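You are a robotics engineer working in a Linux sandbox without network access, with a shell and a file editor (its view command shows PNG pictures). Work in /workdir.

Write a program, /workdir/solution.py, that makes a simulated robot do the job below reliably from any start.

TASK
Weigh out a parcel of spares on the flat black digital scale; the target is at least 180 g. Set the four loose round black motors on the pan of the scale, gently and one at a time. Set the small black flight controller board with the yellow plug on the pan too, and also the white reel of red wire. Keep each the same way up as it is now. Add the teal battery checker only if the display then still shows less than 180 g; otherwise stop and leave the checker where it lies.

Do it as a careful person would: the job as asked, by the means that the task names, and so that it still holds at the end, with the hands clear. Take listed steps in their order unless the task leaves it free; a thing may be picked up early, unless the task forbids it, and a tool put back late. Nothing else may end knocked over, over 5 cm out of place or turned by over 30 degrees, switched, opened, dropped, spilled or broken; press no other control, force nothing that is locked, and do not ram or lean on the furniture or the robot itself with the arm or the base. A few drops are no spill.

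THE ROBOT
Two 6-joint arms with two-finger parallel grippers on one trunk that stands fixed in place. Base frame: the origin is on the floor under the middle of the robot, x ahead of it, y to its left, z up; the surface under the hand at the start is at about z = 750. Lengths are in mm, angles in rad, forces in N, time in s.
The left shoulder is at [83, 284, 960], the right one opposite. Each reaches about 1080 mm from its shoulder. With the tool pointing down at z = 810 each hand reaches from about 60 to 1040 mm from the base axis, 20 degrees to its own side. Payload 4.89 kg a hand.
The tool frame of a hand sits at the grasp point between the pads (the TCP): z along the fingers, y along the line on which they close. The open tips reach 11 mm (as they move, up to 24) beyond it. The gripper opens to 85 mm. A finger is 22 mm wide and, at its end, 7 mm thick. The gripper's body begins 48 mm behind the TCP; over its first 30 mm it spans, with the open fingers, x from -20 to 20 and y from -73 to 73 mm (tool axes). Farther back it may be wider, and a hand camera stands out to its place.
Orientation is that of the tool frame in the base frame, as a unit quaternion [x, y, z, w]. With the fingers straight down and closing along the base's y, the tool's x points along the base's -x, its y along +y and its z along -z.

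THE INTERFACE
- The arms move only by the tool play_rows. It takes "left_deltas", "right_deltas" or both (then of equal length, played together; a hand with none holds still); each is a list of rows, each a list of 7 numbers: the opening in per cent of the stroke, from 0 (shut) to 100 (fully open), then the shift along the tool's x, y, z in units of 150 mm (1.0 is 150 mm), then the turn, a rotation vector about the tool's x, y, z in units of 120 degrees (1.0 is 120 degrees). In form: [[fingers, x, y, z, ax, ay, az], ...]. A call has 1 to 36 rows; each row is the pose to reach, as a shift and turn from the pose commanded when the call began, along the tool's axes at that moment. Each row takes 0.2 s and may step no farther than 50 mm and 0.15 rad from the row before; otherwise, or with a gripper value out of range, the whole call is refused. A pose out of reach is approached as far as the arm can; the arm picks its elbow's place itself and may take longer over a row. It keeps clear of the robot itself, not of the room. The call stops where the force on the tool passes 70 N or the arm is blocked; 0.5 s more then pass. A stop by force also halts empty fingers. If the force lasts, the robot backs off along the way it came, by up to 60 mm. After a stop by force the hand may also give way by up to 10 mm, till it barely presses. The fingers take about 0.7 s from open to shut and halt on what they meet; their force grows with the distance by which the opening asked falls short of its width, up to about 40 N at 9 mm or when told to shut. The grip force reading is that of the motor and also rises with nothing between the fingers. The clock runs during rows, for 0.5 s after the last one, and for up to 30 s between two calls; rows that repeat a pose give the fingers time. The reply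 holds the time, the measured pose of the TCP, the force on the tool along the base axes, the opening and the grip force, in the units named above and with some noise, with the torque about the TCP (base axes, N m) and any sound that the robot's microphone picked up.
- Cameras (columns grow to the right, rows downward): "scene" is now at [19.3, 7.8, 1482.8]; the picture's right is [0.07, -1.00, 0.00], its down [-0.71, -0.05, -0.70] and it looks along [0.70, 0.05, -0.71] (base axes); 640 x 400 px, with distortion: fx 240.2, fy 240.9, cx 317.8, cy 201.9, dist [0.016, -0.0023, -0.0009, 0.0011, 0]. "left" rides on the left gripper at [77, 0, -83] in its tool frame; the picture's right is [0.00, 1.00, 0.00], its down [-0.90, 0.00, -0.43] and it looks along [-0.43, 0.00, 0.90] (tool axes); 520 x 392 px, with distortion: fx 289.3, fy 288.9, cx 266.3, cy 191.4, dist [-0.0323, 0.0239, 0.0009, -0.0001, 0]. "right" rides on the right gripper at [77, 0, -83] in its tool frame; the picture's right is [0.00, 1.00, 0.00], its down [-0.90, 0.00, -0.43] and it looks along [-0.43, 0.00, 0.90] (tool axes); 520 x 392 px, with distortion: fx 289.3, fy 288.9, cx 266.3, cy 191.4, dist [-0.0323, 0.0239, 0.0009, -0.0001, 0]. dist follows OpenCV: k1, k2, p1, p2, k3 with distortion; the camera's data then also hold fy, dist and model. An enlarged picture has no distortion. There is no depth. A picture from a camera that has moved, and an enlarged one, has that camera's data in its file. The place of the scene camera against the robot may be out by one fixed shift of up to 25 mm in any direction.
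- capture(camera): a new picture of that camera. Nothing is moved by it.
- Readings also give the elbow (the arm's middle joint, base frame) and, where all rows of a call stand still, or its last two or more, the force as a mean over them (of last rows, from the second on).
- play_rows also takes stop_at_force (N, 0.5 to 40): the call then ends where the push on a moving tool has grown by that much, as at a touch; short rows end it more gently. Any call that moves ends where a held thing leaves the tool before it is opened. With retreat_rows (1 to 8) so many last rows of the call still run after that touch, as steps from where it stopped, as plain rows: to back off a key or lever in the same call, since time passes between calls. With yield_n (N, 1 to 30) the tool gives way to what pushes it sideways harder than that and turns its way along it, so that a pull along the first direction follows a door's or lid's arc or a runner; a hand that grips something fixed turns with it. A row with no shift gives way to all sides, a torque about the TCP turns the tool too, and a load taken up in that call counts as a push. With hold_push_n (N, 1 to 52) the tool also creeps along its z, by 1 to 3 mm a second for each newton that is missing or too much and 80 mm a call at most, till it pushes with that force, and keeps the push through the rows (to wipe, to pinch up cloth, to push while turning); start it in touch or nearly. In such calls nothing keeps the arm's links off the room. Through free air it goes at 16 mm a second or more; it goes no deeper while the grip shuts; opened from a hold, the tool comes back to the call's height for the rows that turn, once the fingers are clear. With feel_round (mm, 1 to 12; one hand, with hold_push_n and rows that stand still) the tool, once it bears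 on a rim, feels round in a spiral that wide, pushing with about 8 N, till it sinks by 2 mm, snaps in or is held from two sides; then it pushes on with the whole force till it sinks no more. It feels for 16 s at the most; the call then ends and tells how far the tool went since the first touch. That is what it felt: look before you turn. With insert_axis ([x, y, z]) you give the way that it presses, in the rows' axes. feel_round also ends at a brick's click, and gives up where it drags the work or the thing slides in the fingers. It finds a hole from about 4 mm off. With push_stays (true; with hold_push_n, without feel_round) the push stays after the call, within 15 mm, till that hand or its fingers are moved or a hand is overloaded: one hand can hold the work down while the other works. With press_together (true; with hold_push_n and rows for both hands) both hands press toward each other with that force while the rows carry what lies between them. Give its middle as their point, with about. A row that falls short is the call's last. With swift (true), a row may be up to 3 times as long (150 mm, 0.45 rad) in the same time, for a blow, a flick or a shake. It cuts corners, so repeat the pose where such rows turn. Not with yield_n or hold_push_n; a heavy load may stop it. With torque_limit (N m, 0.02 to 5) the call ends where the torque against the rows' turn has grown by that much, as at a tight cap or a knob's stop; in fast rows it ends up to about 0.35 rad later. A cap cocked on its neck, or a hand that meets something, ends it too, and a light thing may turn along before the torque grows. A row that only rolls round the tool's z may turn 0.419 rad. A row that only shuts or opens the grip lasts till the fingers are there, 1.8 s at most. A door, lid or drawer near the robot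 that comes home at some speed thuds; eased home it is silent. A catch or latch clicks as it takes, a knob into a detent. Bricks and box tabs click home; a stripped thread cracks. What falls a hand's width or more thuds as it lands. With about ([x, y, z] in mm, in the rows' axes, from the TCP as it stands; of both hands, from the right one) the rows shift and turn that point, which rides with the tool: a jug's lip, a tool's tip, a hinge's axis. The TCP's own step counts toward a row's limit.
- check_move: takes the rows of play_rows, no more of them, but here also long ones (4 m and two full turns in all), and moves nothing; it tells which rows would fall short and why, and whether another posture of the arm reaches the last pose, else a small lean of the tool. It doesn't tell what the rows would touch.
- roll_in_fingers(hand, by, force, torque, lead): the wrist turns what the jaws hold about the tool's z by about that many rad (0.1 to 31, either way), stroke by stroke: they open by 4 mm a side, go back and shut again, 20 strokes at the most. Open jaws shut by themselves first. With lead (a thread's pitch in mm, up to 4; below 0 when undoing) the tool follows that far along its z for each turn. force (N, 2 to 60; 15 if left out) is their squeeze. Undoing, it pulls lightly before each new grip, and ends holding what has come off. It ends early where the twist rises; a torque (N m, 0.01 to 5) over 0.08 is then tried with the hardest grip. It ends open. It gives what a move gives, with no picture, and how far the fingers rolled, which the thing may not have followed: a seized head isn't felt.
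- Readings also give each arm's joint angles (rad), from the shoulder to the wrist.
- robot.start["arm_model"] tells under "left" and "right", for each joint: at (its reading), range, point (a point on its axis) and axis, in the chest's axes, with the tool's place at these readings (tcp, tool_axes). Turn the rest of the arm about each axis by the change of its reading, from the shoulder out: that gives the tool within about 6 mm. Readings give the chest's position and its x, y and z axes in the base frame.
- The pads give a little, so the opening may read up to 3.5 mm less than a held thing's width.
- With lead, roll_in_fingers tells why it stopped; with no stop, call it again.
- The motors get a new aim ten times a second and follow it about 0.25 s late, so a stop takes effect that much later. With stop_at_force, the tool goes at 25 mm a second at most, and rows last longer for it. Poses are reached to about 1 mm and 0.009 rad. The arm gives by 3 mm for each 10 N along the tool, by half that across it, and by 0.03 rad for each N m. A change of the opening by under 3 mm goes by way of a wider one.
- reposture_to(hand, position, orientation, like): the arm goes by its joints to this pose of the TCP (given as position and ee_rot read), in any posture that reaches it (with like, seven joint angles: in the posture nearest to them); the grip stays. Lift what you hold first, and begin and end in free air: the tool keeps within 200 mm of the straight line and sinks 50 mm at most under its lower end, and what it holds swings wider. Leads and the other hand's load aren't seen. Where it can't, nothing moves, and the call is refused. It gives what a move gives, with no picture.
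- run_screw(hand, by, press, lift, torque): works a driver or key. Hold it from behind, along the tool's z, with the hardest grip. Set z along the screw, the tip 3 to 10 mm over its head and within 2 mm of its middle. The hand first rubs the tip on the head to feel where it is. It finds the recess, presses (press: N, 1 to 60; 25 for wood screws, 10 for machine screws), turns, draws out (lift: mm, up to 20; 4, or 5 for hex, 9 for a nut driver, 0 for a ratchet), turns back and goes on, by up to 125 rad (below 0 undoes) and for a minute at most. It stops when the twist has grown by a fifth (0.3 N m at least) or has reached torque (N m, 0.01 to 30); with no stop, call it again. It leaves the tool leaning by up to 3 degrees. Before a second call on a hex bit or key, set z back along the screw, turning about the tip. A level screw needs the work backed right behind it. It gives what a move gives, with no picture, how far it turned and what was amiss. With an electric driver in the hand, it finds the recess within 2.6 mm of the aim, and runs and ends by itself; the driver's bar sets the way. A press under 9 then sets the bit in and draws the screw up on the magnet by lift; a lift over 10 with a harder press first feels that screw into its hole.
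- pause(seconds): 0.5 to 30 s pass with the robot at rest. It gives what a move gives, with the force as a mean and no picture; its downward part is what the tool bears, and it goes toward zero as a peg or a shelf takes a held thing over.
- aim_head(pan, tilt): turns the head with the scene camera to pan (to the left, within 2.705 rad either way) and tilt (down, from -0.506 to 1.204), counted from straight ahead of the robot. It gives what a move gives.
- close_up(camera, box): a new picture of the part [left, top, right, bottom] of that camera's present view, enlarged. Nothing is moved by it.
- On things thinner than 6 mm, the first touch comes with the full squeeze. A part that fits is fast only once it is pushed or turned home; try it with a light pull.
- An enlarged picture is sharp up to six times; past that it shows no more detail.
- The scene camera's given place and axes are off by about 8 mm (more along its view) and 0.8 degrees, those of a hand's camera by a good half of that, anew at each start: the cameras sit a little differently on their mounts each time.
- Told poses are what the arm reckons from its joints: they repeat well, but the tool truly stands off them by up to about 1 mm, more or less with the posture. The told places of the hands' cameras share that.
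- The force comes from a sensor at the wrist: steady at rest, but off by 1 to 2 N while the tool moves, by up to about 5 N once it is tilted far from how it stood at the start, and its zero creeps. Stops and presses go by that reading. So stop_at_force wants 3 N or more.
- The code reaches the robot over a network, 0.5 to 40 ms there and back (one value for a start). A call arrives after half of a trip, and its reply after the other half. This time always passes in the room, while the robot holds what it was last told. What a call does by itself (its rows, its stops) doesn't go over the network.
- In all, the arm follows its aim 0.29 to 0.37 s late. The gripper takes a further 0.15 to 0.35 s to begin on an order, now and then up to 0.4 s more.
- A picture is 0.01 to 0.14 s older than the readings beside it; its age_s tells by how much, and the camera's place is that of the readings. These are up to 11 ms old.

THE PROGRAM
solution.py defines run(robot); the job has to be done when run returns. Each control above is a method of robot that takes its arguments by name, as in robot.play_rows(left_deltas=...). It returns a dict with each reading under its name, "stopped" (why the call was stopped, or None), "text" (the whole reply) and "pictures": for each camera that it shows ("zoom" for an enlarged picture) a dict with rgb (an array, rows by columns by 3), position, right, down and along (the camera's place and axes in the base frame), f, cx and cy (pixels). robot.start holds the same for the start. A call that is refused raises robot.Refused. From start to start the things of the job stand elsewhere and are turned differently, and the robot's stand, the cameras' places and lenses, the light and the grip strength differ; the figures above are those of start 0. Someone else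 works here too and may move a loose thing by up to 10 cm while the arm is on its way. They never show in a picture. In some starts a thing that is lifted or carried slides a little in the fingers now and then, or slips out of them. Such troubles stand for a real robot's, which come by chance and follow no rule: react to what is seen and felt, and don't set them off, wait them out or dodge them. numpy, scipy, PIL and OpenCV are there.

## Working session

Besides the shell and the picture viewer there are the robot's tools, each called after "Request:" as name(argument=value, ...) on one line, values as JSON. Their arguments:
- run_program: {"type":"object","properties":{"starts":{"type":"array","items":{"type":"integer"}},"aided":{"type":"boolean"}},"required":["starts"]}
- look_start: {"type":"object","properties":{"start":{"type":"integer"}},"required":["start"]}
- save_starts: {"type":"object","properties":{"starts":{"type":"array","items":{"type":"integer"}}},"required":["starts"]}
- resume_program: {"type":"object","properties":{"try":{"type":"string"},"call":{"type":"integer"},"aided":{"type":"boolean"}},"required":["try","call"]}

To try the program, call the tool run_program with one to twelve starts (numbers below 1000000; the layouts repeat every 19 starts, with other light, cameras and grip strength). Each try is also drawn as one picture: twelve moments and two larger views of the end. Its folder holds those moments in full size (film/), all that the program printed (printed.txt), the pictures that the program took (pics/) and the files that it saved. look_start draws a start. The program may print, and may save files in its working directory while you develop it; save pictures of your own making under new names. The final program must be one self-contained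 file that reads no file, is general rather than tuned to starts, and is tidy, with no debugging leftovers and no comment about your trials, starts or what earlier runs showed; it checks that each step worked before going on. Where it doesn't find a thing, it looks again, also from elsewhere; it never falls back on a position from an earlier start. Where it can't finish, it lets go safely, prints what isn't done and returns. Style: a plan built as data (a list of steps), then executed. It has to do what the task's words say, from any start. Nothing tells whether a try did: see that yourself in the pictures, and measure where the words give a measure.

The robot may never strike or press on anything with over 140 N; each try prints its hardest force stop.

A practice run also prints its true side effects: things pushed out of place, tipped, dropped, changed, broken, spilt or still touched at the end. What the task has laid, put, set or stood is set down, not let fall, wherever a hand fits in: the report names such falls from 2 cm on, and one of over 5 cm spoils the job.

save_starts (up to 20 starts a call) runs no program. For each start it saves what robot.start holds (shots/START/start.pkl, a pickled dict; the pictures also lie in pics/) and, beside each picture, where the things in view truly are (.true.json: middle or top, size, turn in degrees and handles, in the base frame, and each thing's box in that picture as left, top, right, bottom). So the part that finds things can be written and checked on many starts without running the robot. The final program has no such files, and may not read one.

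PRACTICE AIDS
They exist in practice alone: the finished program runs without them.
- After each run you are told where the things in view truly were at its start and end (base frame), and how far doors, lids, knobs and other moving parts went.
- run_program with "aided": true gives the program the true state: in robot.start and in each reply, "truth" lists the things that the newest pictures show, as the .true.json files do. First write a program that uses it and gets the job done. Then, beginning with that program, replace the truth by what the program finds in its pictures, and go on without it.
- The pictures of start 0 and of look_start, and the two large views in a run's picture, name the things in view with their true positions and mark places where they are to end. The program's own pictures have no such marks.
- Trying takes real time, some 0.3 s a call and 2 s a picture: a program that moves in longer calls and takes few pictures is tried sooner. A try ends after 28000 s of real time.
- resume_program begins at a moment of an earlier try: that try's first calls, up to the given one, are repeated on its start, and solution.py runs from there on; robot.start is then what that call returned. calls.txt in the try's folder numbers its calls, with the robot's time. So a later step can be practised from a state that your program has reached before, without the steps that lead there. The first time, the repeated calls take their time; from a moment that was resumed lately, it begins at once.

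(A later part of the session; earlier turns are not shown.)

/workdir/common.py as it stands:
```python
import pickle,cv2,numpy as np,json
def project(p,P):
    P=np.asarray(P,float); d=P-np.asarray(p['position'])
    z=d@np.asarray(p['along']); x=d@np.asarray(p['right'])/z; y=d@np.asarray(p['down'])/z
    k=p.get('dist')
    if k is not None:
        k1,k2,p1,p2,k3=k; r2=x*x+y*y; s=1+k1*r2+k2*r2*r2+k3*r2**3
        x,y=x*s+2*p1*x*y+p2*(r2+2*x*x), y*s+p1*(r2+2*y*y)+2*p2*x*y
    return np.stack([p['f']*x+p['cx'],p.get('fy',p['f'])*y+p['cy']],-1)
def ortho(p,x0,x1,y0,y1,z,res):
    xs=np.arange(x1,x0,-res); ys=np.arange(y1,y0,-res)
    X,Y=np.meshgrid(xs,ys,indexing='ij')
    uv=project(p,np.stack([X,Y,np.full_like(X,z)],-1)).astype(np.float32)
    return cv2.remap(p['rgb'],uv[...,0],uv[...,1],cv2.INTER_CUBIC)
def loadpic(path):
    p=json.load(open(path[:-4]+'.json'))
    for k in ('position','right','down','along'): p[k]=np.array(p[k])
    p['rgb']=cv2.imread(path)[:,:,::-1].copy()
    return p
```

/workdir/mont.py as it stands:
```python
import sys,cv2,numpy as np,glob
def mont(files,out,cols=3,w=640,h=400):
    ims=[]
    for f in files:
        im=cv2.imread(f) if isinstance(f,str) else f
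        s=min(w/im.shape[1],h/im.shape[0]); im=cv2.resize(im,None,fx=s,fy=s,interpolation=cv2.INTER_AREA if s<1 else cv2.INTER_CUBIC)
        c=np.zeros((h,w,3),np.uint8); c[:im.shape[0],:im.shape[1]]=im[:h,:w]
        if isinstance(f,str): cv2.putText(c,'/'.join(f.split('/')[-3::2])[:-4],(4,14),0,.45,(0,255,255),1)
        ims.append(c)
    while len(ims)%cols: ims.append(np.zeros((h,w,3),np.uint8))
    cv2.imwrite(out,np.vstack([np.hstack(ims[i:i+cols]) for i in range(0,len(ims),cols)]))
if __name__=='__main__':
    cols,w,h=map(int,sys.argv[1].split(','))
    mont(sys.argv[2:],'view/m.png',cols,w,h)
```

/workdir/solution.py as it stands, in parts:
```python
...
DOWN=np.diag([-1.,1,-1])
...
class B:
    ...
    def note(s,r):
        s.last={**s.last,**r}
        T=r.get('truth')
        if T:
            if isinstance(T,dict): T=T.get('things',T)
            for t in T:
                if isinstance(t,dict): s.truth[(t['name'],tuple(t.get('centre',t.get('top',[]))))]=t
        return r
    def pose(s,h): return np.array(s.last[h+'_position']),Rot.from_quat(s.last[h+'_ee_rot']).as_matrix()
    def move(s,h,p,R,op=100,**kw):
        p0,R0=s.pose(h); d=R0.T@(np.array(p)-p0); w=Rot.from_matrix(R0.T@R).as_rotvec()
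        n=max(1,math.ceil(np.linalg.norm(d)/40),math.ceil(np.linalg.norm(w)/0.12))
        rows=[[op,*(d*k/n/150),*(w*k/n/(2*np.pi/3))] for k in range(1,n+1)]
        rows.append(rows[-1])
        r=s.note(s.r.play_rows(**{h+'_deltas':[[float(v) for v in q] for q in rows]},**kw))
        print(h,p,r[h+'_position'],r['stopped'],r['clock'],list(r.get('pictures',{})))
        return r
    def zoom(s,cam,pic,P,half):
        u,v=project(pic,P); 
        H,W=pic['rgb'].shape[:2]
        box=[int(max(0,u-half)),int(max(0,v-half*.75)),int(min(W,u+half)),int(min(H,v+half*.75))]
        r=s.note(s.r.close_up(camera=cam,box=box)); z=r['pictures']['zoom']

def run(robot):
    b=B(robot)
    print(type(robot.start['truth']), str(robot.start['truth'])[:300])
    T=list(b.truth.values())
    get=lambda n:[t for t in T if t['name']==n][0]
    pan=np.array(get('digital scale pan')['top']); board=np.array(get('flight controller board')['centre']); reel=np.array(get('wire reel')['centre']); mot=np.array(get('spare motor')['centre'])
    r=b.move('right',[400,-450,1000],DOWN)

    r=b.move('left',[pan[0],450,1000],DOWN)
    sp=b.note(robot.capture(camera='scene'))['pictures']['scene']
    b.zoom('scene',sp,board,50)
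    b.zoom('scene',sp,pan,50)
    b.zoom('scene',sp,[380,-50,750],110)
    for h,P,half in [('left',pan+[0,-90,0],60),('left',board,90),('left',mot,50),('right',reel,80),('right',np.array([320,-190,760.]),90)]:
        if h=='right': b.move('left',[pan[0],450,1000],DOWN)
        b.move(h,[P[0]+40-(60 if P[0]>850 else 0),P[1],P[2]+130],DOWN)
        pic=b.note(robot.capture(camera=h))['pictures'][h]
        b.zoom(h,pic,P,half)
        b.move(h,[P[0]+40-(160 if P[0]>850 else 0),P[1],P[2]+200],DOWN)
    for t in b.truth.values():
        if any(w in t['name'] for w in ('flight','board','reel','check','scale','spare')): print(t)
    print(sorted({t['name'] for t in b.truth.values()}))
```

View /workdir/view/m.png

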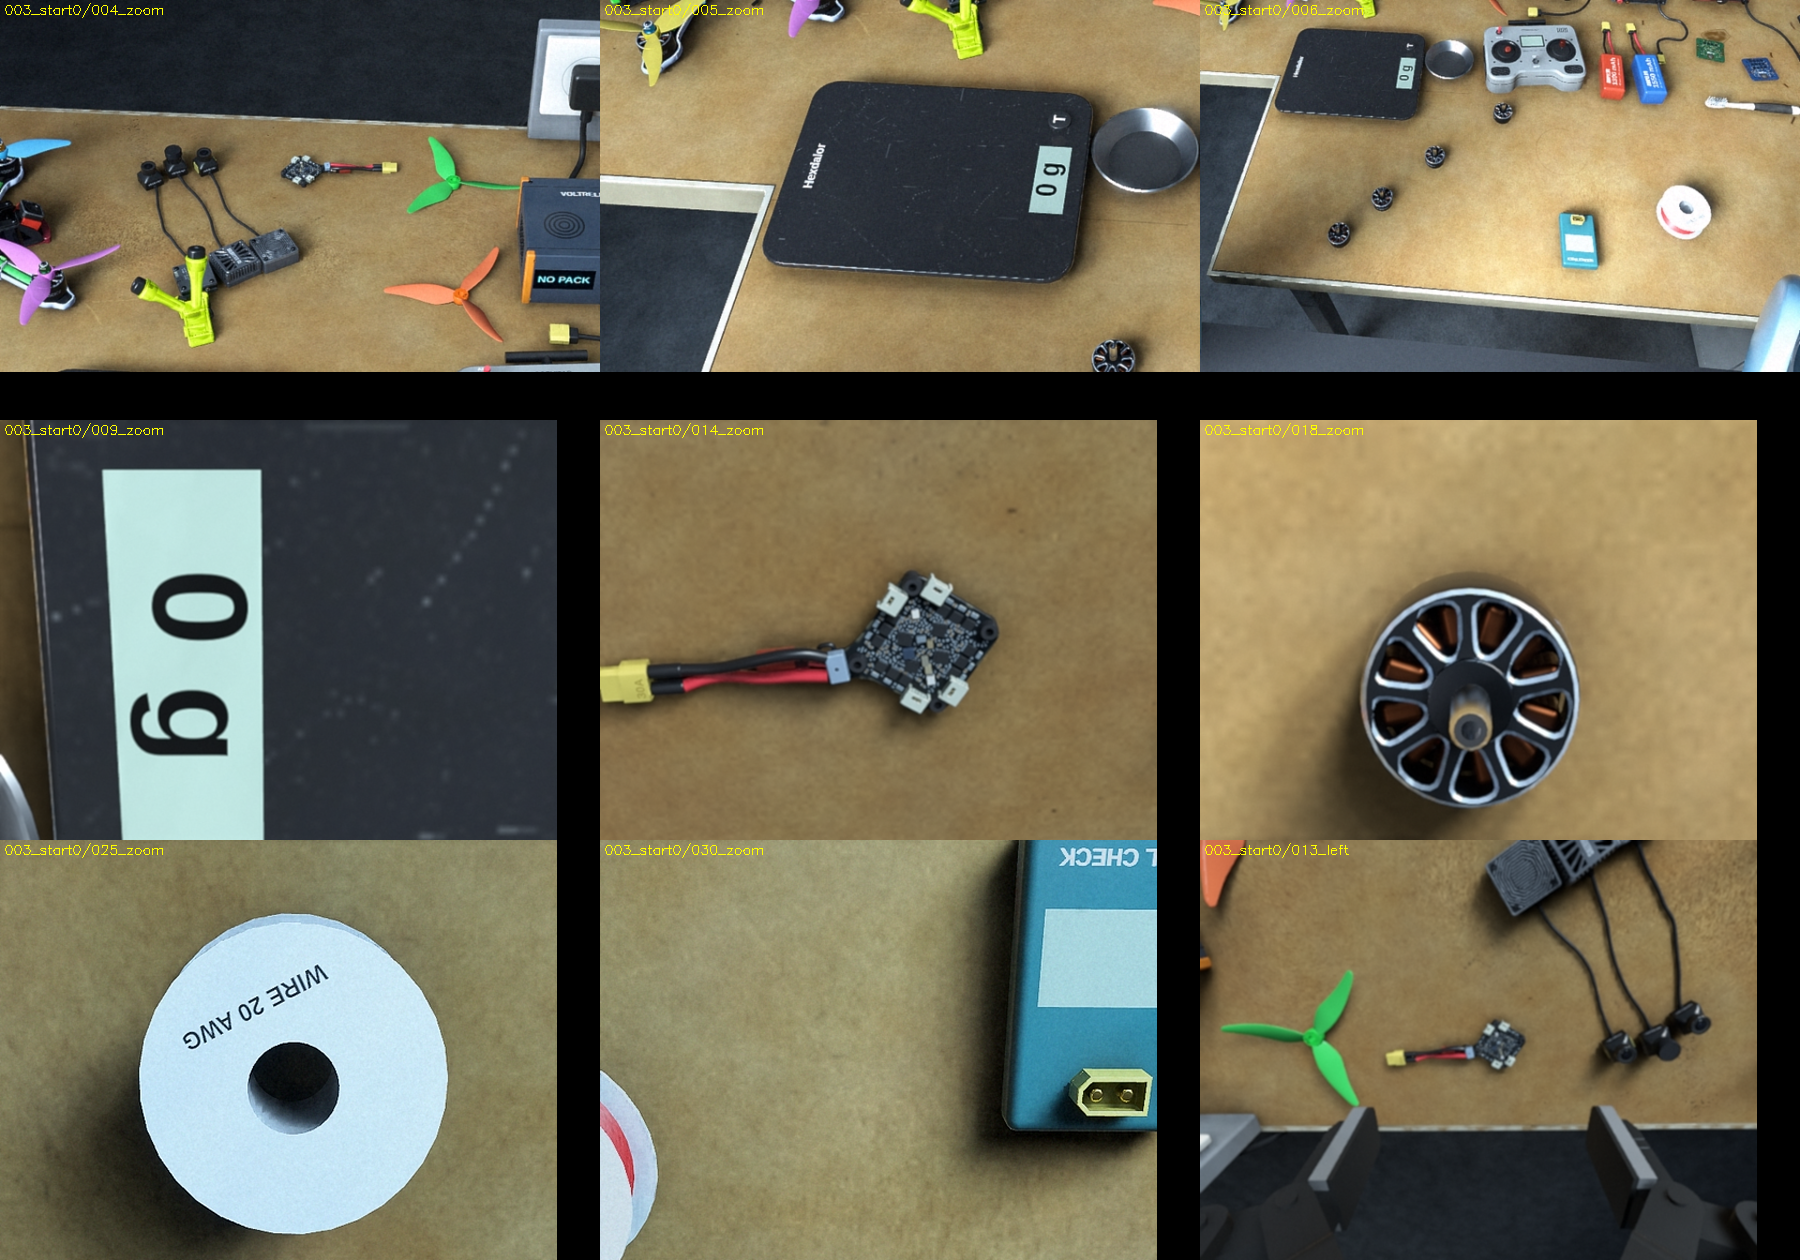

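```bash
cd /workdir; fc-list 2>/dev/null | head; find / -name "*.ttf" -o -name "*.otf" 2>/dev/null | head; python3 -c "
from common import *
R='runs/003_start0/pics/'
def grid(im,x1,y1,res):
    im=im[:,:,::-1].copy()
    H,W=im.shape[:2]
    for x in range(int(x1//10*10),int(x1-H*res),-10):
        r=int((x1-x)/res); cv2.line(im,(0,r),(12,r),(0,255,255),1); cv2.putText(im,str(x),(14,r+4),0,.35,(0,255,255))
    for y in range(int(y1//10*10),int(y1-W*res),-10):
        c=int((y1-y)/res); cv2.line(im,(c,0),(c,12),(0,255,255),1); cv2.putText(im,str(y),(c-10,24),0,.35,(0,255,255))
    return im
a=grid(ortho(loadpic(R+'014_zoom.png'),860,940,40,170,755,.16),940,170,.16)
b=grid(ortho(loadpic(R+'018_zoom.png'),441,521,-83,-3,770,.16),521,-3,.16)
cv2.imwrite('view/m.png',np.hstack([a,b]))
"
```

```text
(no output)
```

View /workdir/view/m.png

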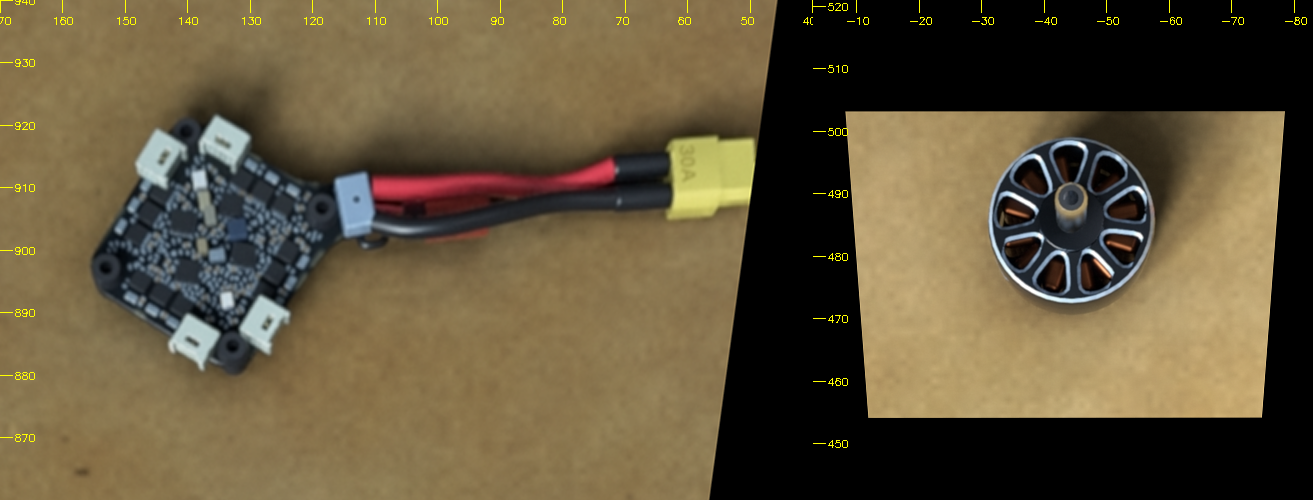

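```bash
cd /workdir; python3 - <<'EOF'
s=open('solution.py').read()
base=s[:s.index('def run(robot)')]
base=base.replace("if isinstance(t,dict): s.truth[(t['name'],tuple(t.get('centre',t.get('top',[]))))]=t","if isinstance(t,dict): s.truth[(t['name'],tuple(t.get('centre',t.get('top',[]))) if t['name']=='spare motor' else 0)]=t")
base=base.replace("def move(s,h,p,R,op=100,**kw):","def move(s,h,p,R,op=100,step=40,**kw):").replace("np.linalg.norm(d)/40","np.linalg.norm(d)/step")
base=base.replace("print(h,p,r[h+'_position'],r['stopped'],r['clock'],list(r.get('pictures',{})))","print(h,np.round(p,1),r[h+'_position'],r['stopped'],r['clock'],r[h+'_contact_force'],r[h+'_gripper_width'],r[h+'_grasp_force'])")
open('explib.py','w').write(base)
open('solution.py','w').write(base+'''
def tool(yaw,tilt=0):
    return Rot.from_euler('z',yaw,degrees=True).as_matrix()@DOWN@Rot.from_euler('y',tilt,degrees=True).as_matrix()
def run(robot):
    b=B(robot)
    get=lambda n:[t for t in b.truth.values() if t['name']==n][0]
    def show():
        for t in b.last['truth']:
            if any(w in t['name'] for w in ('flight','power lead',"controller's")): print('   ',t)
    pan=np.array(get('digital scale pan')['top']); bt=get('flight controller board')
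    b.move('right',[400,-450,1000],DOWN)
    b.move('left',[pan[0],450,1000],DOWN)
    sp=b.note(robot.capture(camera='scene'))['pictures']['scene']
    h='left'
    print(robot.check_move(left_deltas=[[100,-4,-2,1,0,0,0]]))
    print(robot.check_move(left_deltas=[[100,-1,-1,1,0,0,0]]))
    # tip reach at various openings
    for op in (100,70,50,30):
        b.move(h,[420,200,785],DOWN,op)
        b.move(h,[420,200,755],DOWN,op,step=1,stop_at_force=3)
        b.move(h,[420,200,800],DOWN,op)
    mots=[np.array(t['centre']) for t in b.truth.values() if t['name']=='spare motor']
    for i,m in enumerate(mots):
        R=tool(40)
        b.move(h,[m[0],m[1],850],R,55)
        b.move(h,[m[0],m[1],778],R,55)
        b.move(h,[m[0],m[1],778],R,0)
        b.move(h,[m[0],m[1],840],R,0)
        if i==0: b.note(robot.capture(camera=h))
        q=pan+[-51+34*i,52,0]
        b.move(h,[q[0],q[1],840],DOWN,0)
        b.move(h,[q[0],q[1],803],DOWN,0)
        b.move(h,[q[0],q[1],790],DOWN,0,step=.7,stop_at_force=3)
        b.move(h,b.pose(h)[0],DOWN,48)
        b.move(h,[q[0],q[1],860],DOWN,48)
        b.zoom('scene',sp,pan+[0,-100,0],30)
    a=np.radians(bt['yaw']+45); c=np.array(bt['centre'])+12*np.array([np.cos(a),np.sin(a),0])
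    R=tool(bt['yaw']-90)
    b.move(h,[c[0],c[1],880],R,55)
    b.note(robot.capture(camera=h)); show()
    b.move(h,[c[0],c[1],775],R,55)
    b.note(robot.capture(camera=h))
    b.move(h,[c[0],c[1],774],R,0)
    b.note(robot.capture(camera=h));show()
    b.move(h,[c[0],c[1],810],R,0)
    b.zoom('scene',sp,c,50);show()
    b.move(h,[c[0],c[1],900],R,0)
    b.zoom('scene',sp,c+[0,0,80],50);show()
    q=pan+[0,10,0]
    b.move(h,[q[0],q[1],900],R,0)
    b.zoom('scene',sp,q+[0,0,60],50);show()
    b.move(h,[q[0],q[1],803],R,0,step=10)
    b.move(h,[q[0],q[1],785],R,0,step=.7,stop_at_force=3)
    b.move(h,b.pose(h)[0],R,55)
    b.move(h,[q[0],q[1],900],R,55)
    b.move(h,[q[0],450,1000],DOWN,55)
    b.zoom('scene',sp,pan+[0,-20,0],50);show()
    h='right'; m=get('wire reel')['centre']
    b.move(h,[m[0],m[1],850],DOWN,95)
    b.move(h,[m[0],m[1],773],DOWN,95)
    b.move(h,[m[0],m[1],773],DOWN,0)
    b.move(h,[m[0],m[1],850],DOWN,0)
    b.note(robot.capture(camera=h))
    q=pan+[-42,-38,0]
    b.move(h,[q[0],q[1],850],tool(90),0)
    b.move(h,[q[0],q[1],803],tool(90),0)
    b.move(h,[q[0],q[1],785],tool(90),0,step=.7,stop_at_force=3)
    b.move(h,b.pose(h)[0],tool(90),85)
    b.move(h,[q[0],q[1],900],tool(90),85)
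    b.move(h,[400,-450,1000],DOWN)
    b.zoom('scene',sp,pan+[0,-20,0],50);show()
''')
EOF
```

```text
(no output)
```

Request:
run_program(starts=[0], aided=true)

```text
start 0: the program ran to its end; ended at 109 s after 68 calls; force stops 0; side effects: none; picture: runs/004_start0/film.png
truly, at the start (base frame, mm): wire reel middle [345.0, -279.0, 764.0], turned -63.0 degrees; digital scale pan top [540.0, 215.0, 768.0], turned 0.0 degrees; flight controller board middle [897.0, 125.0, 754.0], turned 59.0 degrees; spare motor middle [481.0, -43.0, 752.0], turned 162.0 degrees; spare motor middle [282.0, 166.0, 752.0], turned -128.0 degrees; pitch stick middle [589.0, -134.0, 804.0], turned to 0.0 degrees (shut -25.0, open 25.0); pitch stick gimbal middle [589.0, -134.0, 786.0], turned to -0.0 degrees (shut -22.0, open 22.0); radio power switch middle [559.0, -93.0, 799.0], turned to -18.0 degrees (shut -18.0, open 18.0); power supply switch middle [759.0, -289.0, 866.0], turned to -18.0 degrees (shut -18.0, open 18.0); battery pack middle [560.0, -215.0, 764.0], turned -4.0 degrees; black battery wire middle [629.0, -215.0, 758.0]; red battery wire middle [628.0, -225.0, 758.0]; battery pack middle [558.0, -272.0, 766.0], turned 3.0 degrees; black battery wire middle [628.0, -263.0, 758.0]; throttle stick middle [571.0, -48.0, 802.0], turned to -25.0 degrees (shut -25.0, open 25.0); red battery wire middle [629.0, -274.0, 758.0]
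truly, at the end (base frame, mm): wire reel middle [498.0, 177.0, 782.0], turned 27.0 degrees; digital scale pan top [540.0, 215.0, 768.0], turned 0.0 degrees; flight controller board middle [544.0, 211.0, 772.0], turned 59.0 degrees; spare motor middle [490.0, 266.0, 770.0], turned 123.0 degrees; spare motor middle [401.0, 53.0, 752.0], turned -100.0 degrees; spare motor middle [523.0, 267.0, 770.0], turned -168.0 degrees; blue prop nut middle [651.0, 448.0, 789.0], turned -90.0 degrees; yellow propeller middle [647.0, 460.0, 784.0], turned -90.0 degrees; rear right motor middle [651.0, 448.0, 772.0], turned to -0.0 degrees (shut 0.0, open 360.0); flux brush middle [525.0, -426.0, 758.0], turned 88.0 degrees; spare motor's bell middle [523.0, 267.0, 780.0], turned to 0.1 degrees (shut 0.0, open 360.0); front battery strap middle [746.0, 432.0, 796.0], turned to 0.0 degrees (shut -20.0, open 20.0); spare motor's bell middle [490.0, 266.0, 780.0], turned to 0.1 degrees (shut 0.0, open 360.0); rear battery strap middle [749.0, 470.0, 786.0], turned to 0.0 degrees (shut -20.0, open 20.0); pink propeller middle [699.0, 330.0, 784.0], turned -90.0 degrees; front right motor middle [715.0, 331.0, 772.0], turned to -0.0 degrees (shut 0.0, open 360.0)
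truly, parts that move: pitch stick turns from -25 (shut) to 25 (open) degrees: 0 at the start, 0 to 0 on the way, 0 at the end; pitch stick gimbal turns from -22 (shut) to 22 (open) degrees: -0 at the start, -0 to -0 on the way, -0 at the end; radio power switch turns from -18 (shut) to 18 (open) degrees: -18 at the start, -18 to -18 on the way, -18 at the end; power supply switch turns from -18 (shut) to 18 (open) degrees: -18 at the start, -18 to -18 on the way, -18 at the end; throttle stick turns from -25 (shut) to 25 (open) degrees: -25 at the start, -25 to -25 on the way, -25 at the end; rear right motor turns from 0 (shut) to 360 (open) degrees: -0 at the start, -0 to -0 on the way, -0 at the end; front battery strap turns from -20 (shut) to 20 (open) degrees: 0 at the start, 0 to 0 on the way, 0 at the end; front right motor turns from 0 (shut) to 360 (open) degrees: -0 at the start, -0 to -0 on the way, -0 at the end
12.0, 882.0], 'size': [54.0, 48.0, 8.0], 'yaw': 57.0, 'tilt': 0, 'foot_top_z': [878.0, 886.0]}
    {'name': 'black power lead', 'centre': [544.0, 178.0, 883.0], 'corners': [[547.0, 159.0, 877.0], [544.0, 198.0, 884.0], [544.0, 198.0, 884.0], [547.0, 159.0, 877.0]], 'top_z': 886.0}
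    {'name': 'red power lead', 'centre': [550.0, 178.0, 880.0], 'corners': [[552.0, 159.0, 877.0], [549.0, 198.0, 884.0], [549.0, 198.0, 884.0], [552.0, 159.0, 877.0]], 'top_z': 884.0}
    {'name': "controller's yellow plug", 'centre': [549.0, 147.0, 876.0], 'size': [11.0, 5.0, 23.0], 'yaw': -180.0, 'tilt': 83, 'foot_top_z': [872.0, 880.0]}
left [540. 225. 803.] [540.0, 224.6, 802.9] None 76.5 [0.2, -0.1, -0.5] 32.8 39.8
left [540. 225. 785.] [540.1, 224.8, 792.2] stopped in row 18 (left hand): the force on the tool changed by as much as was asked; the commanded pose now lies on the row's line, as far along as the tool got 80.7 [0.2, 0.0, 0.1] 32.8 39.4
left [540.1 224.8 792.2] [540.0, 224.7, 792.2] None 82.3 [0.5, -0.6, -0.6] 46.8 0.1
left [540. 225. 900.] [539.8, 225.0, 900.2] None 83.8 [0.5, 0.1, -0.2] 46.8 0.0
left [ 540.  450. 1000.] [541.1, 450.6, 999.8] None 86.0 [0.9, -0.2, -0.4] 46.8 0.0
    {'name': 'flight controller board', 'centre': [541.0, 211.0, 772.0], 'size': [54.0, 48.0, 8.0], 'yaw': 57.0, 'tilt': 0, 'foot_top_z': [768.0, 776.0]}
right [ 345. -279.  850.] [344.6, -279.0, 850.3] None 88.1 [-0.1, -0.1, -0.2] 81.2 0.1
right [ 345. -279.  773.] [345.4, -278.9, 773.0] None 89.3 [0.1, 0.0, 0.1] 81.2 0.0
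right [ 345. -279.  773.] [345.3, -278.8, 773.2] None 91.0 [-0.1, 0.6, 3.5] 59.5 39.5
right [ 345. -279.  850.] [345.2, -279.9, 849.4] None 92.3 [-0.1, 0.5, -1.4] 59.5 39.8
right [498. 177. 850.] [497.5, 177.7, 848.7] None 95.9 [-0.1, -0.2, -0.7] 59.5 39.1
right [498. 177. 803.] [498.2, 176.7, 803.3] None 97.1 [0.1, -0.1, -0.7] 59.5 39.2
right [498. 177. 785.] [498.4, 176.7, 791.3] stopped in row 22 (right hand): the force on the tool changed by as much as was asked; the commanded pose now lies on the row's line, as far along as the tool got 102.2 [0.3, 0.5, 0.7] 59.5 39.2
right [498.4 176.7 791.3] [498.3, 176.7, 791.2] None 103.8 [0.1, 0.3, 0.3] 72.8 0.0
right [498. 177. 900.] [498.1, 176.9, 900.2] None 105.2 [0.4, 0.2, -0.1] 72.8 0.0
right [ 400 -450 1000] [400.1, -449.7, 998.5] None 109.5 [0.0, 0.4, -0.1] 85.2 0.2
    {'name': 'flight controller board', 'centre': [544.0, 211.0, 772.0], 'size': [54.0, 48.0, 8.0], 'yaw': 59.0, 'tilt': 0, 'foot_top_z': [768.0, 776.0]}
```

```bash
cd /workdir; sed -e 's/stopped in row \([0-9]*\).*tool got/TOUCH\1/' runs/004_start0/printed.txt | head -62 | cut -c1-620 | grep -v "power lead"; P=runs/004_start0/pics; ls $P | grep png | tr '\n' ' '; python3 mont.py 4,480,330 $(ls $P/*.png | tail -n +5)
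```

```text
right [ 400 -450 1000] [399.9, -450.2, 999.5] None 2.4 [0.3, 0.8, 0.1] 85.2 0.1
left [ 540.  450. 1000.] [539.5, 449.8, 999.8] None 3.9 [0.1, -0.1, -0.6] 85.2 0.0
{'stopped': None, 'text': 'left hand would fall short: row 1 (row 1: joint 3 at its end (1 is at the shoulder); short by 216.0 mm and 0.0 rad; no clear posture reaches the last pose from here)', 'left hand would fall short': 'row 1 (row 1: joint 3 at its end (1 is at the shoulder); short by 216.0 mm and 0.0 rad; no clear posture reaches the last pose from here)', 'truth': [{'name': 'wire reel', 'centre': [345.0, -279.0, 764.0], 'size': [60.0, 58.0, 28.0], 'yaw': -63.0, 'tilt': 0, 'foot_top_z': [750.0, 778.0]}, {'name': 'digital scale pan', 'top': [540.0, 215.0, 768.0], 'size': [146.0, 140.0], 'yaw': 0.0}, {'name'
{'stopped': None, 'text': 'every row is in reach', 'every row is in reach': '', 'truth': [{'name': 'wire reel', 'centre': [345.0, -279.0, 764.0], 'size': [60.0, 58.0, 28.0], 'yaw': -63.0, 'tilt': 0, 'foot_top_z': [750.0, 778.0]}, {'name': 'digital scale pan', 'top': [540.0, 215.0, 768.0], 'size': [146.0, 140.0], 'yaw': 0.0}, {'name': 'flight controller board', 'centre': [897.0, 125.0, 754.0], 'size': [54.0, 48.0, 8.0], 'yaw': 59.0, 'tilt': 0, 'foot_top_z': [750.0, 758.0]}, {'name': 'spare motor', 'centre': [481.0, -43.0, 752.0], 'size': [25.0, 25.0, 3.0], 'yaw': 162.0, 'tilt': 0, 'foot_top_z': [750.0, 753.0]}, {'
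left [420 200 785] [419.4, 199.8, 785.3] None 6.6 [0.3, 0.1, 0.0] 85.2 0.1
left [420 200 755] [420.1, 199.6, 760.8] TOUCH28 12.7 [-0.1, 0.1, 0.7] 85.2 0.0
left [420 200 800] [420.1, 200.8, 800.0] None 13.7 [0.7, 0.6, -0.5] 85.2 0.1
left [420 200 785] [420.1, 199.6, 785.1] None 14.7 [0.2, 0.7, 0.3] 59.2 0.0
left [420 200 755] [420.3, 199.7, 769.3] TOUCH18 18.9 [-0.1, 0.1, 0.4] 59.2 0.0
left [420 200 800] [419.8, 200.6, 799.8] None 19.9 [0.5, 0.4, 0.0] 59.2 0.0
left [420 200 785] [419.8, 199.8, 784.8] None 21.6 [0.2, 0.2, 0.1] 42.5 0.1
left [420 200 755] [419.8, 199.7, 772.2] TOUCH15 25.1 [0.3, 0.0, -0.3] 42.5 0.0
left [420 200 800] [420.1, 200.3, 799.4] None 26.1 [0.0, 0.8, -0.7] 42.5 0.1
left [420 200 785] [419.8, 200.3, 785.3] None 27.1 [-0.4, 0.0, 0.2] 25.2 0.1
left [420 200 755] [420.1, 200.3, 773.8] TOUCH14 30.6 [0.1, 0.1, 0.4] 25.2 0.0
left [420 200 800] [420.0, 200.0, 800.1] None 31.6 [1.0, 0.5, -0.4] 25.2 0.1
left [481. -43. 850.] [481.2, -43.8, 849.9] None 33.8 [0.4, 0.4, -0.2] 47.2 0.1
left [481. -43. 778.] [481.1, -42.5, 778.2] None 35.0 [0.3, 0.1, -0.1] 47.2 0.0
left [481. -43. 778.] [481.1, -43.8, 778.2] None 36.7 [0.1, 0.1, 0.7] 27.5 40.1
left [481. -43. 840.] [480.9, -42.4, 840.0] None 37.9 [0.2, 0.4, -0.6] 27.5 39.8
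left [489. 267. 840.] [488.3, 267.3, 839.6] None 40.4 [0.2, -0.2, -0.5] 27.5 39.9
left [489. 267. 803.] [488.6, 266.5, 802.8] None 41.4 [0.0, 0.0, 0.0] 27.5 39.4
left [489. 267. 790.] [489.7, 266.4, 796.2] TOUCH14 44.7 [0.5, 0.2, 0.4] 27.5 40.1
left [489.7 266.4 796.2] [489.7, 266.4, 796.2] None 45.9 [-0.1, -0.2, -0.4] 41.2 0.0
left [489. 267. 860.] [488.6, 267.1, 859.8] None 47.1 [0.1, 0.2, -0.2] 41.2 0.1
left [282. 166. 850.] [281.6, 166.3, 850.0] None 49.2 [0.4, -0.2, 0.4] 47.2 0.1
left [282. 166. 778.] [282.2, 166.1, 778.8] None 50.4 [0.1, -0.3, 0.2] 47.2 0.0
left [282. 166. 778.] [282.4, 166.2, 777.7] None 52.0 [0.4, 0.1, 0.2] 28.0 39.7
left [282. 166. 840.] [281.6, 165.9, 839.6] None 53.3 [0.4, 0.2, -0.8] 28.0 39.6
left [523. 267. 840.] [523.2, 267.9, 839.8] None 55.5 [0.1, -0.3, -0.1] 28.0 40.2
left [523. 267. 803.] [522.9, 266.9, 803.0] None 56.5 [0.5, 0.0, -0.4] 28.0 39.3
left [523. 267. 790.] [523.0, 266.6, 795.9] TOUCH14 59.9 [0.6, -0.1, 0.6] 28.0 39.6
left [523.  266.6 795.9] [523.0, 266.6, 795.9] None 61.0 [0.7, -0.2, -0.2] 41.2 0.1
left [523. 267. 860.] [523.3, 267.7, 860.0] None 62.2 [0.9, 0.3, -0.3] 41.2 0.1
left [894.1 136.6 880. ] [895.2, 137.2, 879.4] None 65.1 [0.7, 0.3, 0.2] 47.2 0.1
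    {'name': 'flight controller board', 'centre': [897.0, 125.0, 754.0], 'size': [54.0, 48.0, 8.0], 'yaw': 59.0, 'tilt': 0, 'foot_top_z': [750.0, 758.0]}
    {'name': "controller's yellow plug", 'centre': [908.0, 60.0, 753.0], 'size': [11.0, 5.0, 23.0], 'yaw': -176.0, 'tilt': 90, 'foot_top_z': [750.0, 755.0]}
left [894.1 136.6 775. ] [893.6, 137.2, 775.3] None 66.5 [0.8, -0.1, -0.3] 47.2 0.1
left [894.1 136.6 774. ] [894.5, 136.3, 774.2] None 68.2 [0.6, -0.2, 0.6] 32.8 39.8
    {'name': 'flight controller board', 'centre': [896.0, 123.0, 754.0], 'size': [54.0, 48.0, 8.0], 'yaw': 57.0, 'tilt': 0, 'foot_top_z': [750.0, 758.0]}
left [894.1 136.6 810. ] [893.6, 136.2, 809.6] None 69.2 [0.0, 0.2, -0.5] 32.8 40.0
    {'name': 'flight controller board', 'centre': [895.0, 123.0, 789.0], 'size': [54.0, 48.0, 8.0], 'yaw': 57.0, 'tilt': 0, 'foot_top_z': [785.0, 793.0]}
    {'name': "controller's yellow plug", 'centre': [903.0, 58.0, 784.0], 'size': [11.0, 5.0, 23.0], 'yaw': -180.0, 'tilt': 83, 'foot_top_z': [780.0, 788.0]}
left [894.1 136.6 900. ] [894.0, 137.3, 899.9] None 70.8 [0.3, 0.1, -0.6] 32.8 39.9
    {'name': 'flight controller board', 'centre': [895.0, 124.0, 880.0], 'size': [54.0, 48.0, 8.0], 'yaw': 57.0, 'tilt': 0, 'foot_top_z': [876.0, 884.0]}
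    {'name': "controller's yellow plug", 'centre': [904.0, 59.0, 874.0], 'size': [11.0, 5.0, 23.0], 'yaw': -180.0, 'tilt': 83, 'foot_top_z': [870.0, 878.0]}
left [540. 225. 900.] [540.0, 225.6, 902.0] None 73.7 [0.7, -0.2, -0.6] 32.8 40.1
    {'name': 'flight controller board', 'centre': [541.0, 212.0, 882.0], 'size': [54.0, 48.0, 8.0], 'yaw': 57.0, 'tilt': 0, 'foot_top_z': [878.0, 886.0]}
    {'name': "controller's yellow plug", 'centre': [549.0, 147.0, 876.0], 'size': [11.0, 5.0, 23.0], 'yaw': -180.0, 'tilt': 83, 'foot_top_z': [872.0, 880.0]}
left [540. 225. 803.] [540.0, 224.6, 802.9] None 76.5 [0.2, -0.1, -0.5] 32.8 39.8
left [540. 225. 785.] [540.1, 224.8, 792.2] TOUCH18 80.7 [0.2, 0.0, 0.1] 32.8 39.4
left [540.1 224.8 792.2] [540.0, 224.7, 792.2] None 82.3 [0.5, -0.6, -0.6] 46.8 0.1
left [540. 225. 900.] [539.8, 225.0, 900.2] None 83.8 [0.5, 0.1, -0.2] 46.8 0.0
000_left.png 000_right.png 000_scene.png 003_scene.png 027_left.png 034_zoom.png 047_zoom.png 049_left.png 052_left.png 054_left.png 056_zoom.png 058_zoom.png 061_zoom.png 069_zoom.png 075_right.png 085_zoom.png 
```

View /workdir/view/m.png

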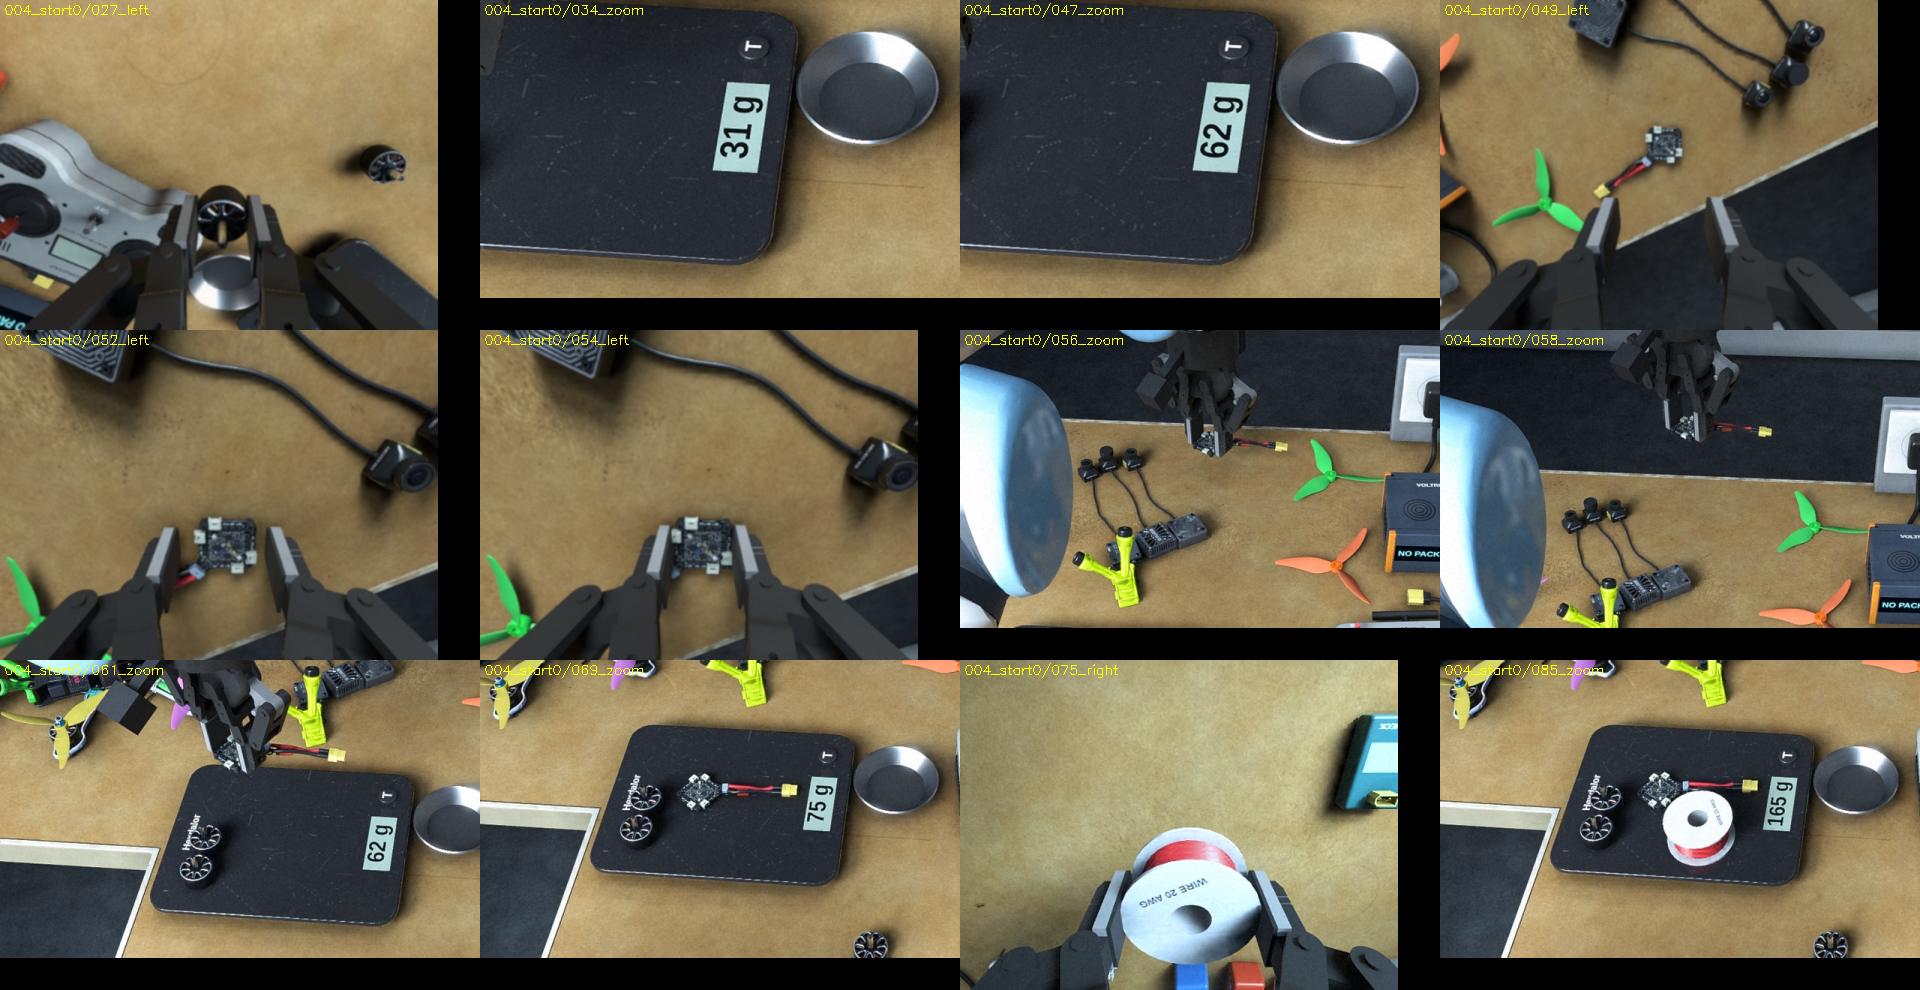

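```bash
cd /workdir; cat > solution.py <<'EOF'
import math, pickle
import cv2
import numpy as np
from scipy.spatial.transform import Rotation

TABLE = 750.0
DOWN = np.diag([-1.0, 1.0, -1.0])
PARK = {"left": (400, 450, 1020), "right": (400, -450, 1020)}

def project(p,P):
    P=np.asarray(P,float); d=P-np.asarray(p['position'])
    z=d@np.asarray(p['along']); x=d@np.asarray(p['right'])/z; y=d@np.asarray(p['down'])/z
    k=p.get('dist')
    if k is not None:
        k1,k2,p1,p2,k3=k; r2=x*x+y*y; s=1+k1*r2+k2*r2*r2+k3*r2**3
        x,y=x*s+2*p1*x*y+p2*(r2+2*x*x), y*s+p1*(r2+2*y*y)+2*p2*x*y
    return np.stack([p['f']*x+p['cx'],p.get('fy',p['f'])*y+p['cy']],-1)

def axes(pose):
    return Rotation.from_euler("z", pose[3], degrees=True).as_matrix() @ DOWN @ Rotation.from_euler("y", pose[4], degrees=True).as_matrix()

def tip_reach(w):
    return 24 - 57.15 * (1 - math.sqrt(1 - ((w / 2 - 6.2) / 57.15) ** 2))

def unit(a): return np.array([math.cos(math.radians(a)), math.sin(math.radians(a))])

TRUTH={}; DATA=[]
def note(r):
    for t in r.get('truth') or []:
        n=t['name']
        if n=='spare motor':
            for k in [k for k in TRUTH if k[0]==n and np.linalg.norm(np.array(k[1])-t['centre'])<15]: del TRUTH[k]
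            TRUTH[n,tuple(t['centre'])]=t
        else: TRUTH[n,0]=t
    return r
def get(n): return [t for k,t in TRUTH.items() if k[0]==n]

class Arm:
    def __init__(s, robot, side):
        s.robot, s.side, s.reply = robot, side, robot.start
        s.pose = np.array([*s.read("position"), 0.0, 0.0]); s.opening = 85.0
    def read(s, n): return np.array(s.reply[f"{s.side}_{n}"])
    def rows(s, poses):
        R = axes(s.pose)
        return [[s.opening / 0.85, *(R.T @ (q[:3] - s.pose[:3]) / 150), *(Rotation.from_matrix(R.T @ axes(q)).as_rotvec(degrees=True) / 120)] for q in poses]
    def can(s, *poses):
        way=[];a=s.pose
        for b in poses:
            n=max(1,math.ceil(abs(b[3]-a[3])/60)); way+=[a+(np.array(b)-a)*(k+1)/n for k in range(n)]; a=np.array(b,float)
        r=s.robot.check_move(**{s.side+"_deltas":[[float(v) for v in q] for q in s.rows(way)]})
        return 'short' not in r['text']
    def go(s, goal, speed=200, **kw):
        goal=np.array(goal,float); d=goal-s.pose
        n=max(1,math.ceil(max(np.linalg.norm(d[:3])/(speed*.2),np.linalg.norm(d[3:])/8)))
        if 'stop_at_force' in kw: f=np.arange(1,n+1)/n
        else:
            v=np.convolve(np.ones(n),np.ones(3)); f=np.append(np.cumsum(v)/v.sum(),1)
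        way=[s.pose+d*t for t in f]
        for i in range(0,len(way),36):
            part=way[i:i+36]
            s.reply=note(s.robot.play_rows(**{s.side+"_deltas":[[float(v) for v in q] for q in s.rows(part)]},**kw))
            if s.reply['stopped']:
                t=(s.read('position')-s.pose[:3])@d[:3]/max(1e-6,d[:3]@d[:3]); s.pose=s.pose+t*d; break
            s.pose=part[-1]
        st=s.reply['stopped']
        print(s.side,np.round(goal,1),s.read('position'),'TOUCH' if st and 'as much as was asked' in st else st,s.reply['clock'],s.read('contact_force'),s.read('gripper_width'),s.read('grasp_force'),[ (k,v) for k,v in s.reply.items() if 'sound' in k or 'hear' in k])
        return not st
    def z(s,z,**kw):
        g=s.pose.copy(); g[2]=z; return s.go(g,**kw)
    def grip(s,w):
        s.opening=w; s.go(s.pose)
    def snap(s,tag):
        r=note(s.robot.capture(camera=s.side)); p=r['pictures'][s.side]
        DATA.append((tag,s.side,p,s.read('position'),s.read('ee_rot'),r.get('truth'))); return p

def zoom(robot,cam,pic,pts,tag):
    uv=project(pic,pts); H,W=pic['rgb'].shape[:2]
    box=[int(max(0,uv[:,0].min())),int(max(0,uv[:,1].min())),int(min(W,uv[:,0].max())),int(min(H,uv[:,1].max()))]
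    r=note(robot.close_up(camera=cam,box=box)); DATA.append((tag,cam,r['pictures']['zoom'],None,None,r.get('truth')))

def run(robot):
    try: job(robot)
    finally: pickle.dump((DATA,TRUTH0),open('data.pkl','wb'))
TRUTH0={}
def job(robot):
    note(robot.start)
    L,R=Arm(robot,'left'),Arm(robot,'right')
    for a in (L,R): a.go([*PARK[a.side],0,0])
    note(robot.aim_head(pan=0,tilt=0.98))
    sp=note(robot.capture(camera='scene'))['pictures']['scene']; DATA.append(('scene','scene',sp,None,None,None))
    for x0,x1 in ((150,450),(450,750),(750,1080)):
        for y0,y1 in ((-580,-80),(-80,420)):
            zoom(robot,'scene',sp,[[x,y,z] for x in (x0,x1) for y in (y0,y1) for z in (750,780)],'tile')
    TRUTH0.update(TRUTH)
    pan=np.array(get('digital scale pan')[0]['top'])
    for a in (R,L):
        for roll,tilt,h in ((-80,0,200),(0,-20,260),(80,0,200),(0,15,170)):
            q=np.array([0,0,0,roll,tilt],float); A=axes(q)
            look=A@np.array([-.3,0,.954]); c=pan+[0,-90,0]-look*(h+80)
            q[:3]=c-A@np.array([77,0,-83]); a.go(q); a.snap('calib')
        if a is R: a.go([*PARK[a.side],0,0])
    def check(a,tag):
        a.go([pan[0]+10,pan[1]-30,940,0,0]); p=a.snap('pan')
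        zoom(robot,a.side,p,[pan+[i*40,-104+j*25,0] for i in (-1,1) for j in (-1,1)],'display')
    def put(a,q,dz,w):
        z=a.pose[2]
        if not a.go([q[0],q[1],z,q[2],a.pose[4]],speed=150): a.snap('lost'); return
        a.z(768+dz+10); a.z(768+dz-6,speed=4,stop_at_force=3); a.grip(w); a.z(880)
    mots=[np.array(t['centre']) for t in get('spare motor')]
    print(mots)
    for i,m in enumerate(mots):
        L.go([m[0]+20,m[1],900,0,0]); L.snap('motor')
        near=min(get('spare motor'),key=lambda t:np.linalg.norm(t['centre']-m)); m=np.array(near['centre'])
        o=[k for k in mots if np.linalg.norm(k-m)>15]+[np.array([pan[0]-85,m[1],0])]; o=min(o,key=lambda k:np.linalg.norm(k[:2]-m[:2]))
        roll=(math.degrees(math.atan2(*(o-m)[1::-1]))+90)%180-90
        L.opening=45; L.go([m[0],m[1],820,roll,0]); L.snap('motor low')
        if not L.z(778,speed=25,stop_at_force=6): L.z(880); continue
        L.grip(0); L.z(835)
        if i==0: L.snap('held')
        put(L,[pan[0]+51-34*i,pan[1]+53,0],28,37)
        L.z(880)
        if i in (2,3): L.opening=85; check(L,'m')
    bt=get('flight controller board')[0]; c=np.array(bt['centre'][:2])+12*unit(bt['yaw']+45)
    L.opening=85
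    L.go([min(c[0]+20,860),c[1],900,0,0]); p=L.snap('board')
    bt=get('flight controller board')[0]; c=np.array(bt['centre'][:2])+12*unit(bt['yaw']+45); lead=bt['yaw']-135
    def bp(xy,z,roll,tilt):
        q=np.array([*xy,z,roll,tilt],float); A=axes(q)
        q[:3]-=A@np.array([-11 if tilt else 0,0,tip_reach(33)])+ (A[:,0]*[1,1,0]*3 if tilt else 0)
        return q
    best=None
    for tilt in (0,15,25,35,42):
        for roll in sorted([(bt['yaw']%90)+90*k for k in range(-3,3)],key=abs):
            if tilt and (abs(roll)<100 or abs(roll)>215): continue
            if not tilt and abs(roll)>100: continue
            q=bp(c,750,roll,tilt); far=q+[12,-4,0,0,0]
            mid=np.array([700,c[1],920,roll,tilt])
            if L.can(mid,far+[0,0,80,0,0],far): best=q; break
        if best is not None: break
    print('board grip',best)
    if best is not None:
        L.opening=46; L.go([700,c[1],920,best[3],best[4]]); L.go(best+[0,0,50,0,0]); L.snap('board low')
        L.z(best[2]+10); L.z(best[2]-5,speed=5,stop_at_force=3); L.z(L.pose[2]+2.5); dz=L.pose[2]-750
        L.grip(0); L.snap('board held'); L.z(L.pose[2]+70)
        opts=[(r,ld) for ld in (0,180) for r in [best[3]+ld-lead+360*k for k in range(-2,3)] if -150<r<120]
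        r,ld=min(opts,key=lambda o:(unit(o[0]+180)[1]<0)*1000*(best[4]>0)+abs(o[0]))
        q=bp(pan[:2]+[-48 if ld==0 else 48,8],750,r,best[4])
        put(L,[q[0],q[1],r],dz,42); L.z(900); L.opening=85; check(L,'b')
    else: ld=0
    L.go([*PARK['left'],0,0])
    m=get('wire reel')[0]['centre']
    R.go([m[0]+20,m[1],900,0,0]); R.snap('reel'); m=get('wire reel')[0]['centre']
    R.opening=78; R.go([m[0],m[1],812,0,0]); R.snap('reel low')
    if R.z(771,speed=25,stop_at_force=6):
        R.grip(0); R.z(830); put(R,[pan[0]+(40 if ld==0 else -40),pan[1]-36,90],21,70)
    R.z(900); R.opening=85; check(R,'r')
    R.go([pan[0]-220,pan[1]-355,900,0,0]); R.snap('checker')
    R.go([*PARK['right'],0,0])
    zoom(robot,'scene',sp,[pan+[i*100,-18+j*130,0] for i in (-1,1) for j in (-1,1)],'end')
EOF
cp solution.py collect.py
```

```text
(no output)
```

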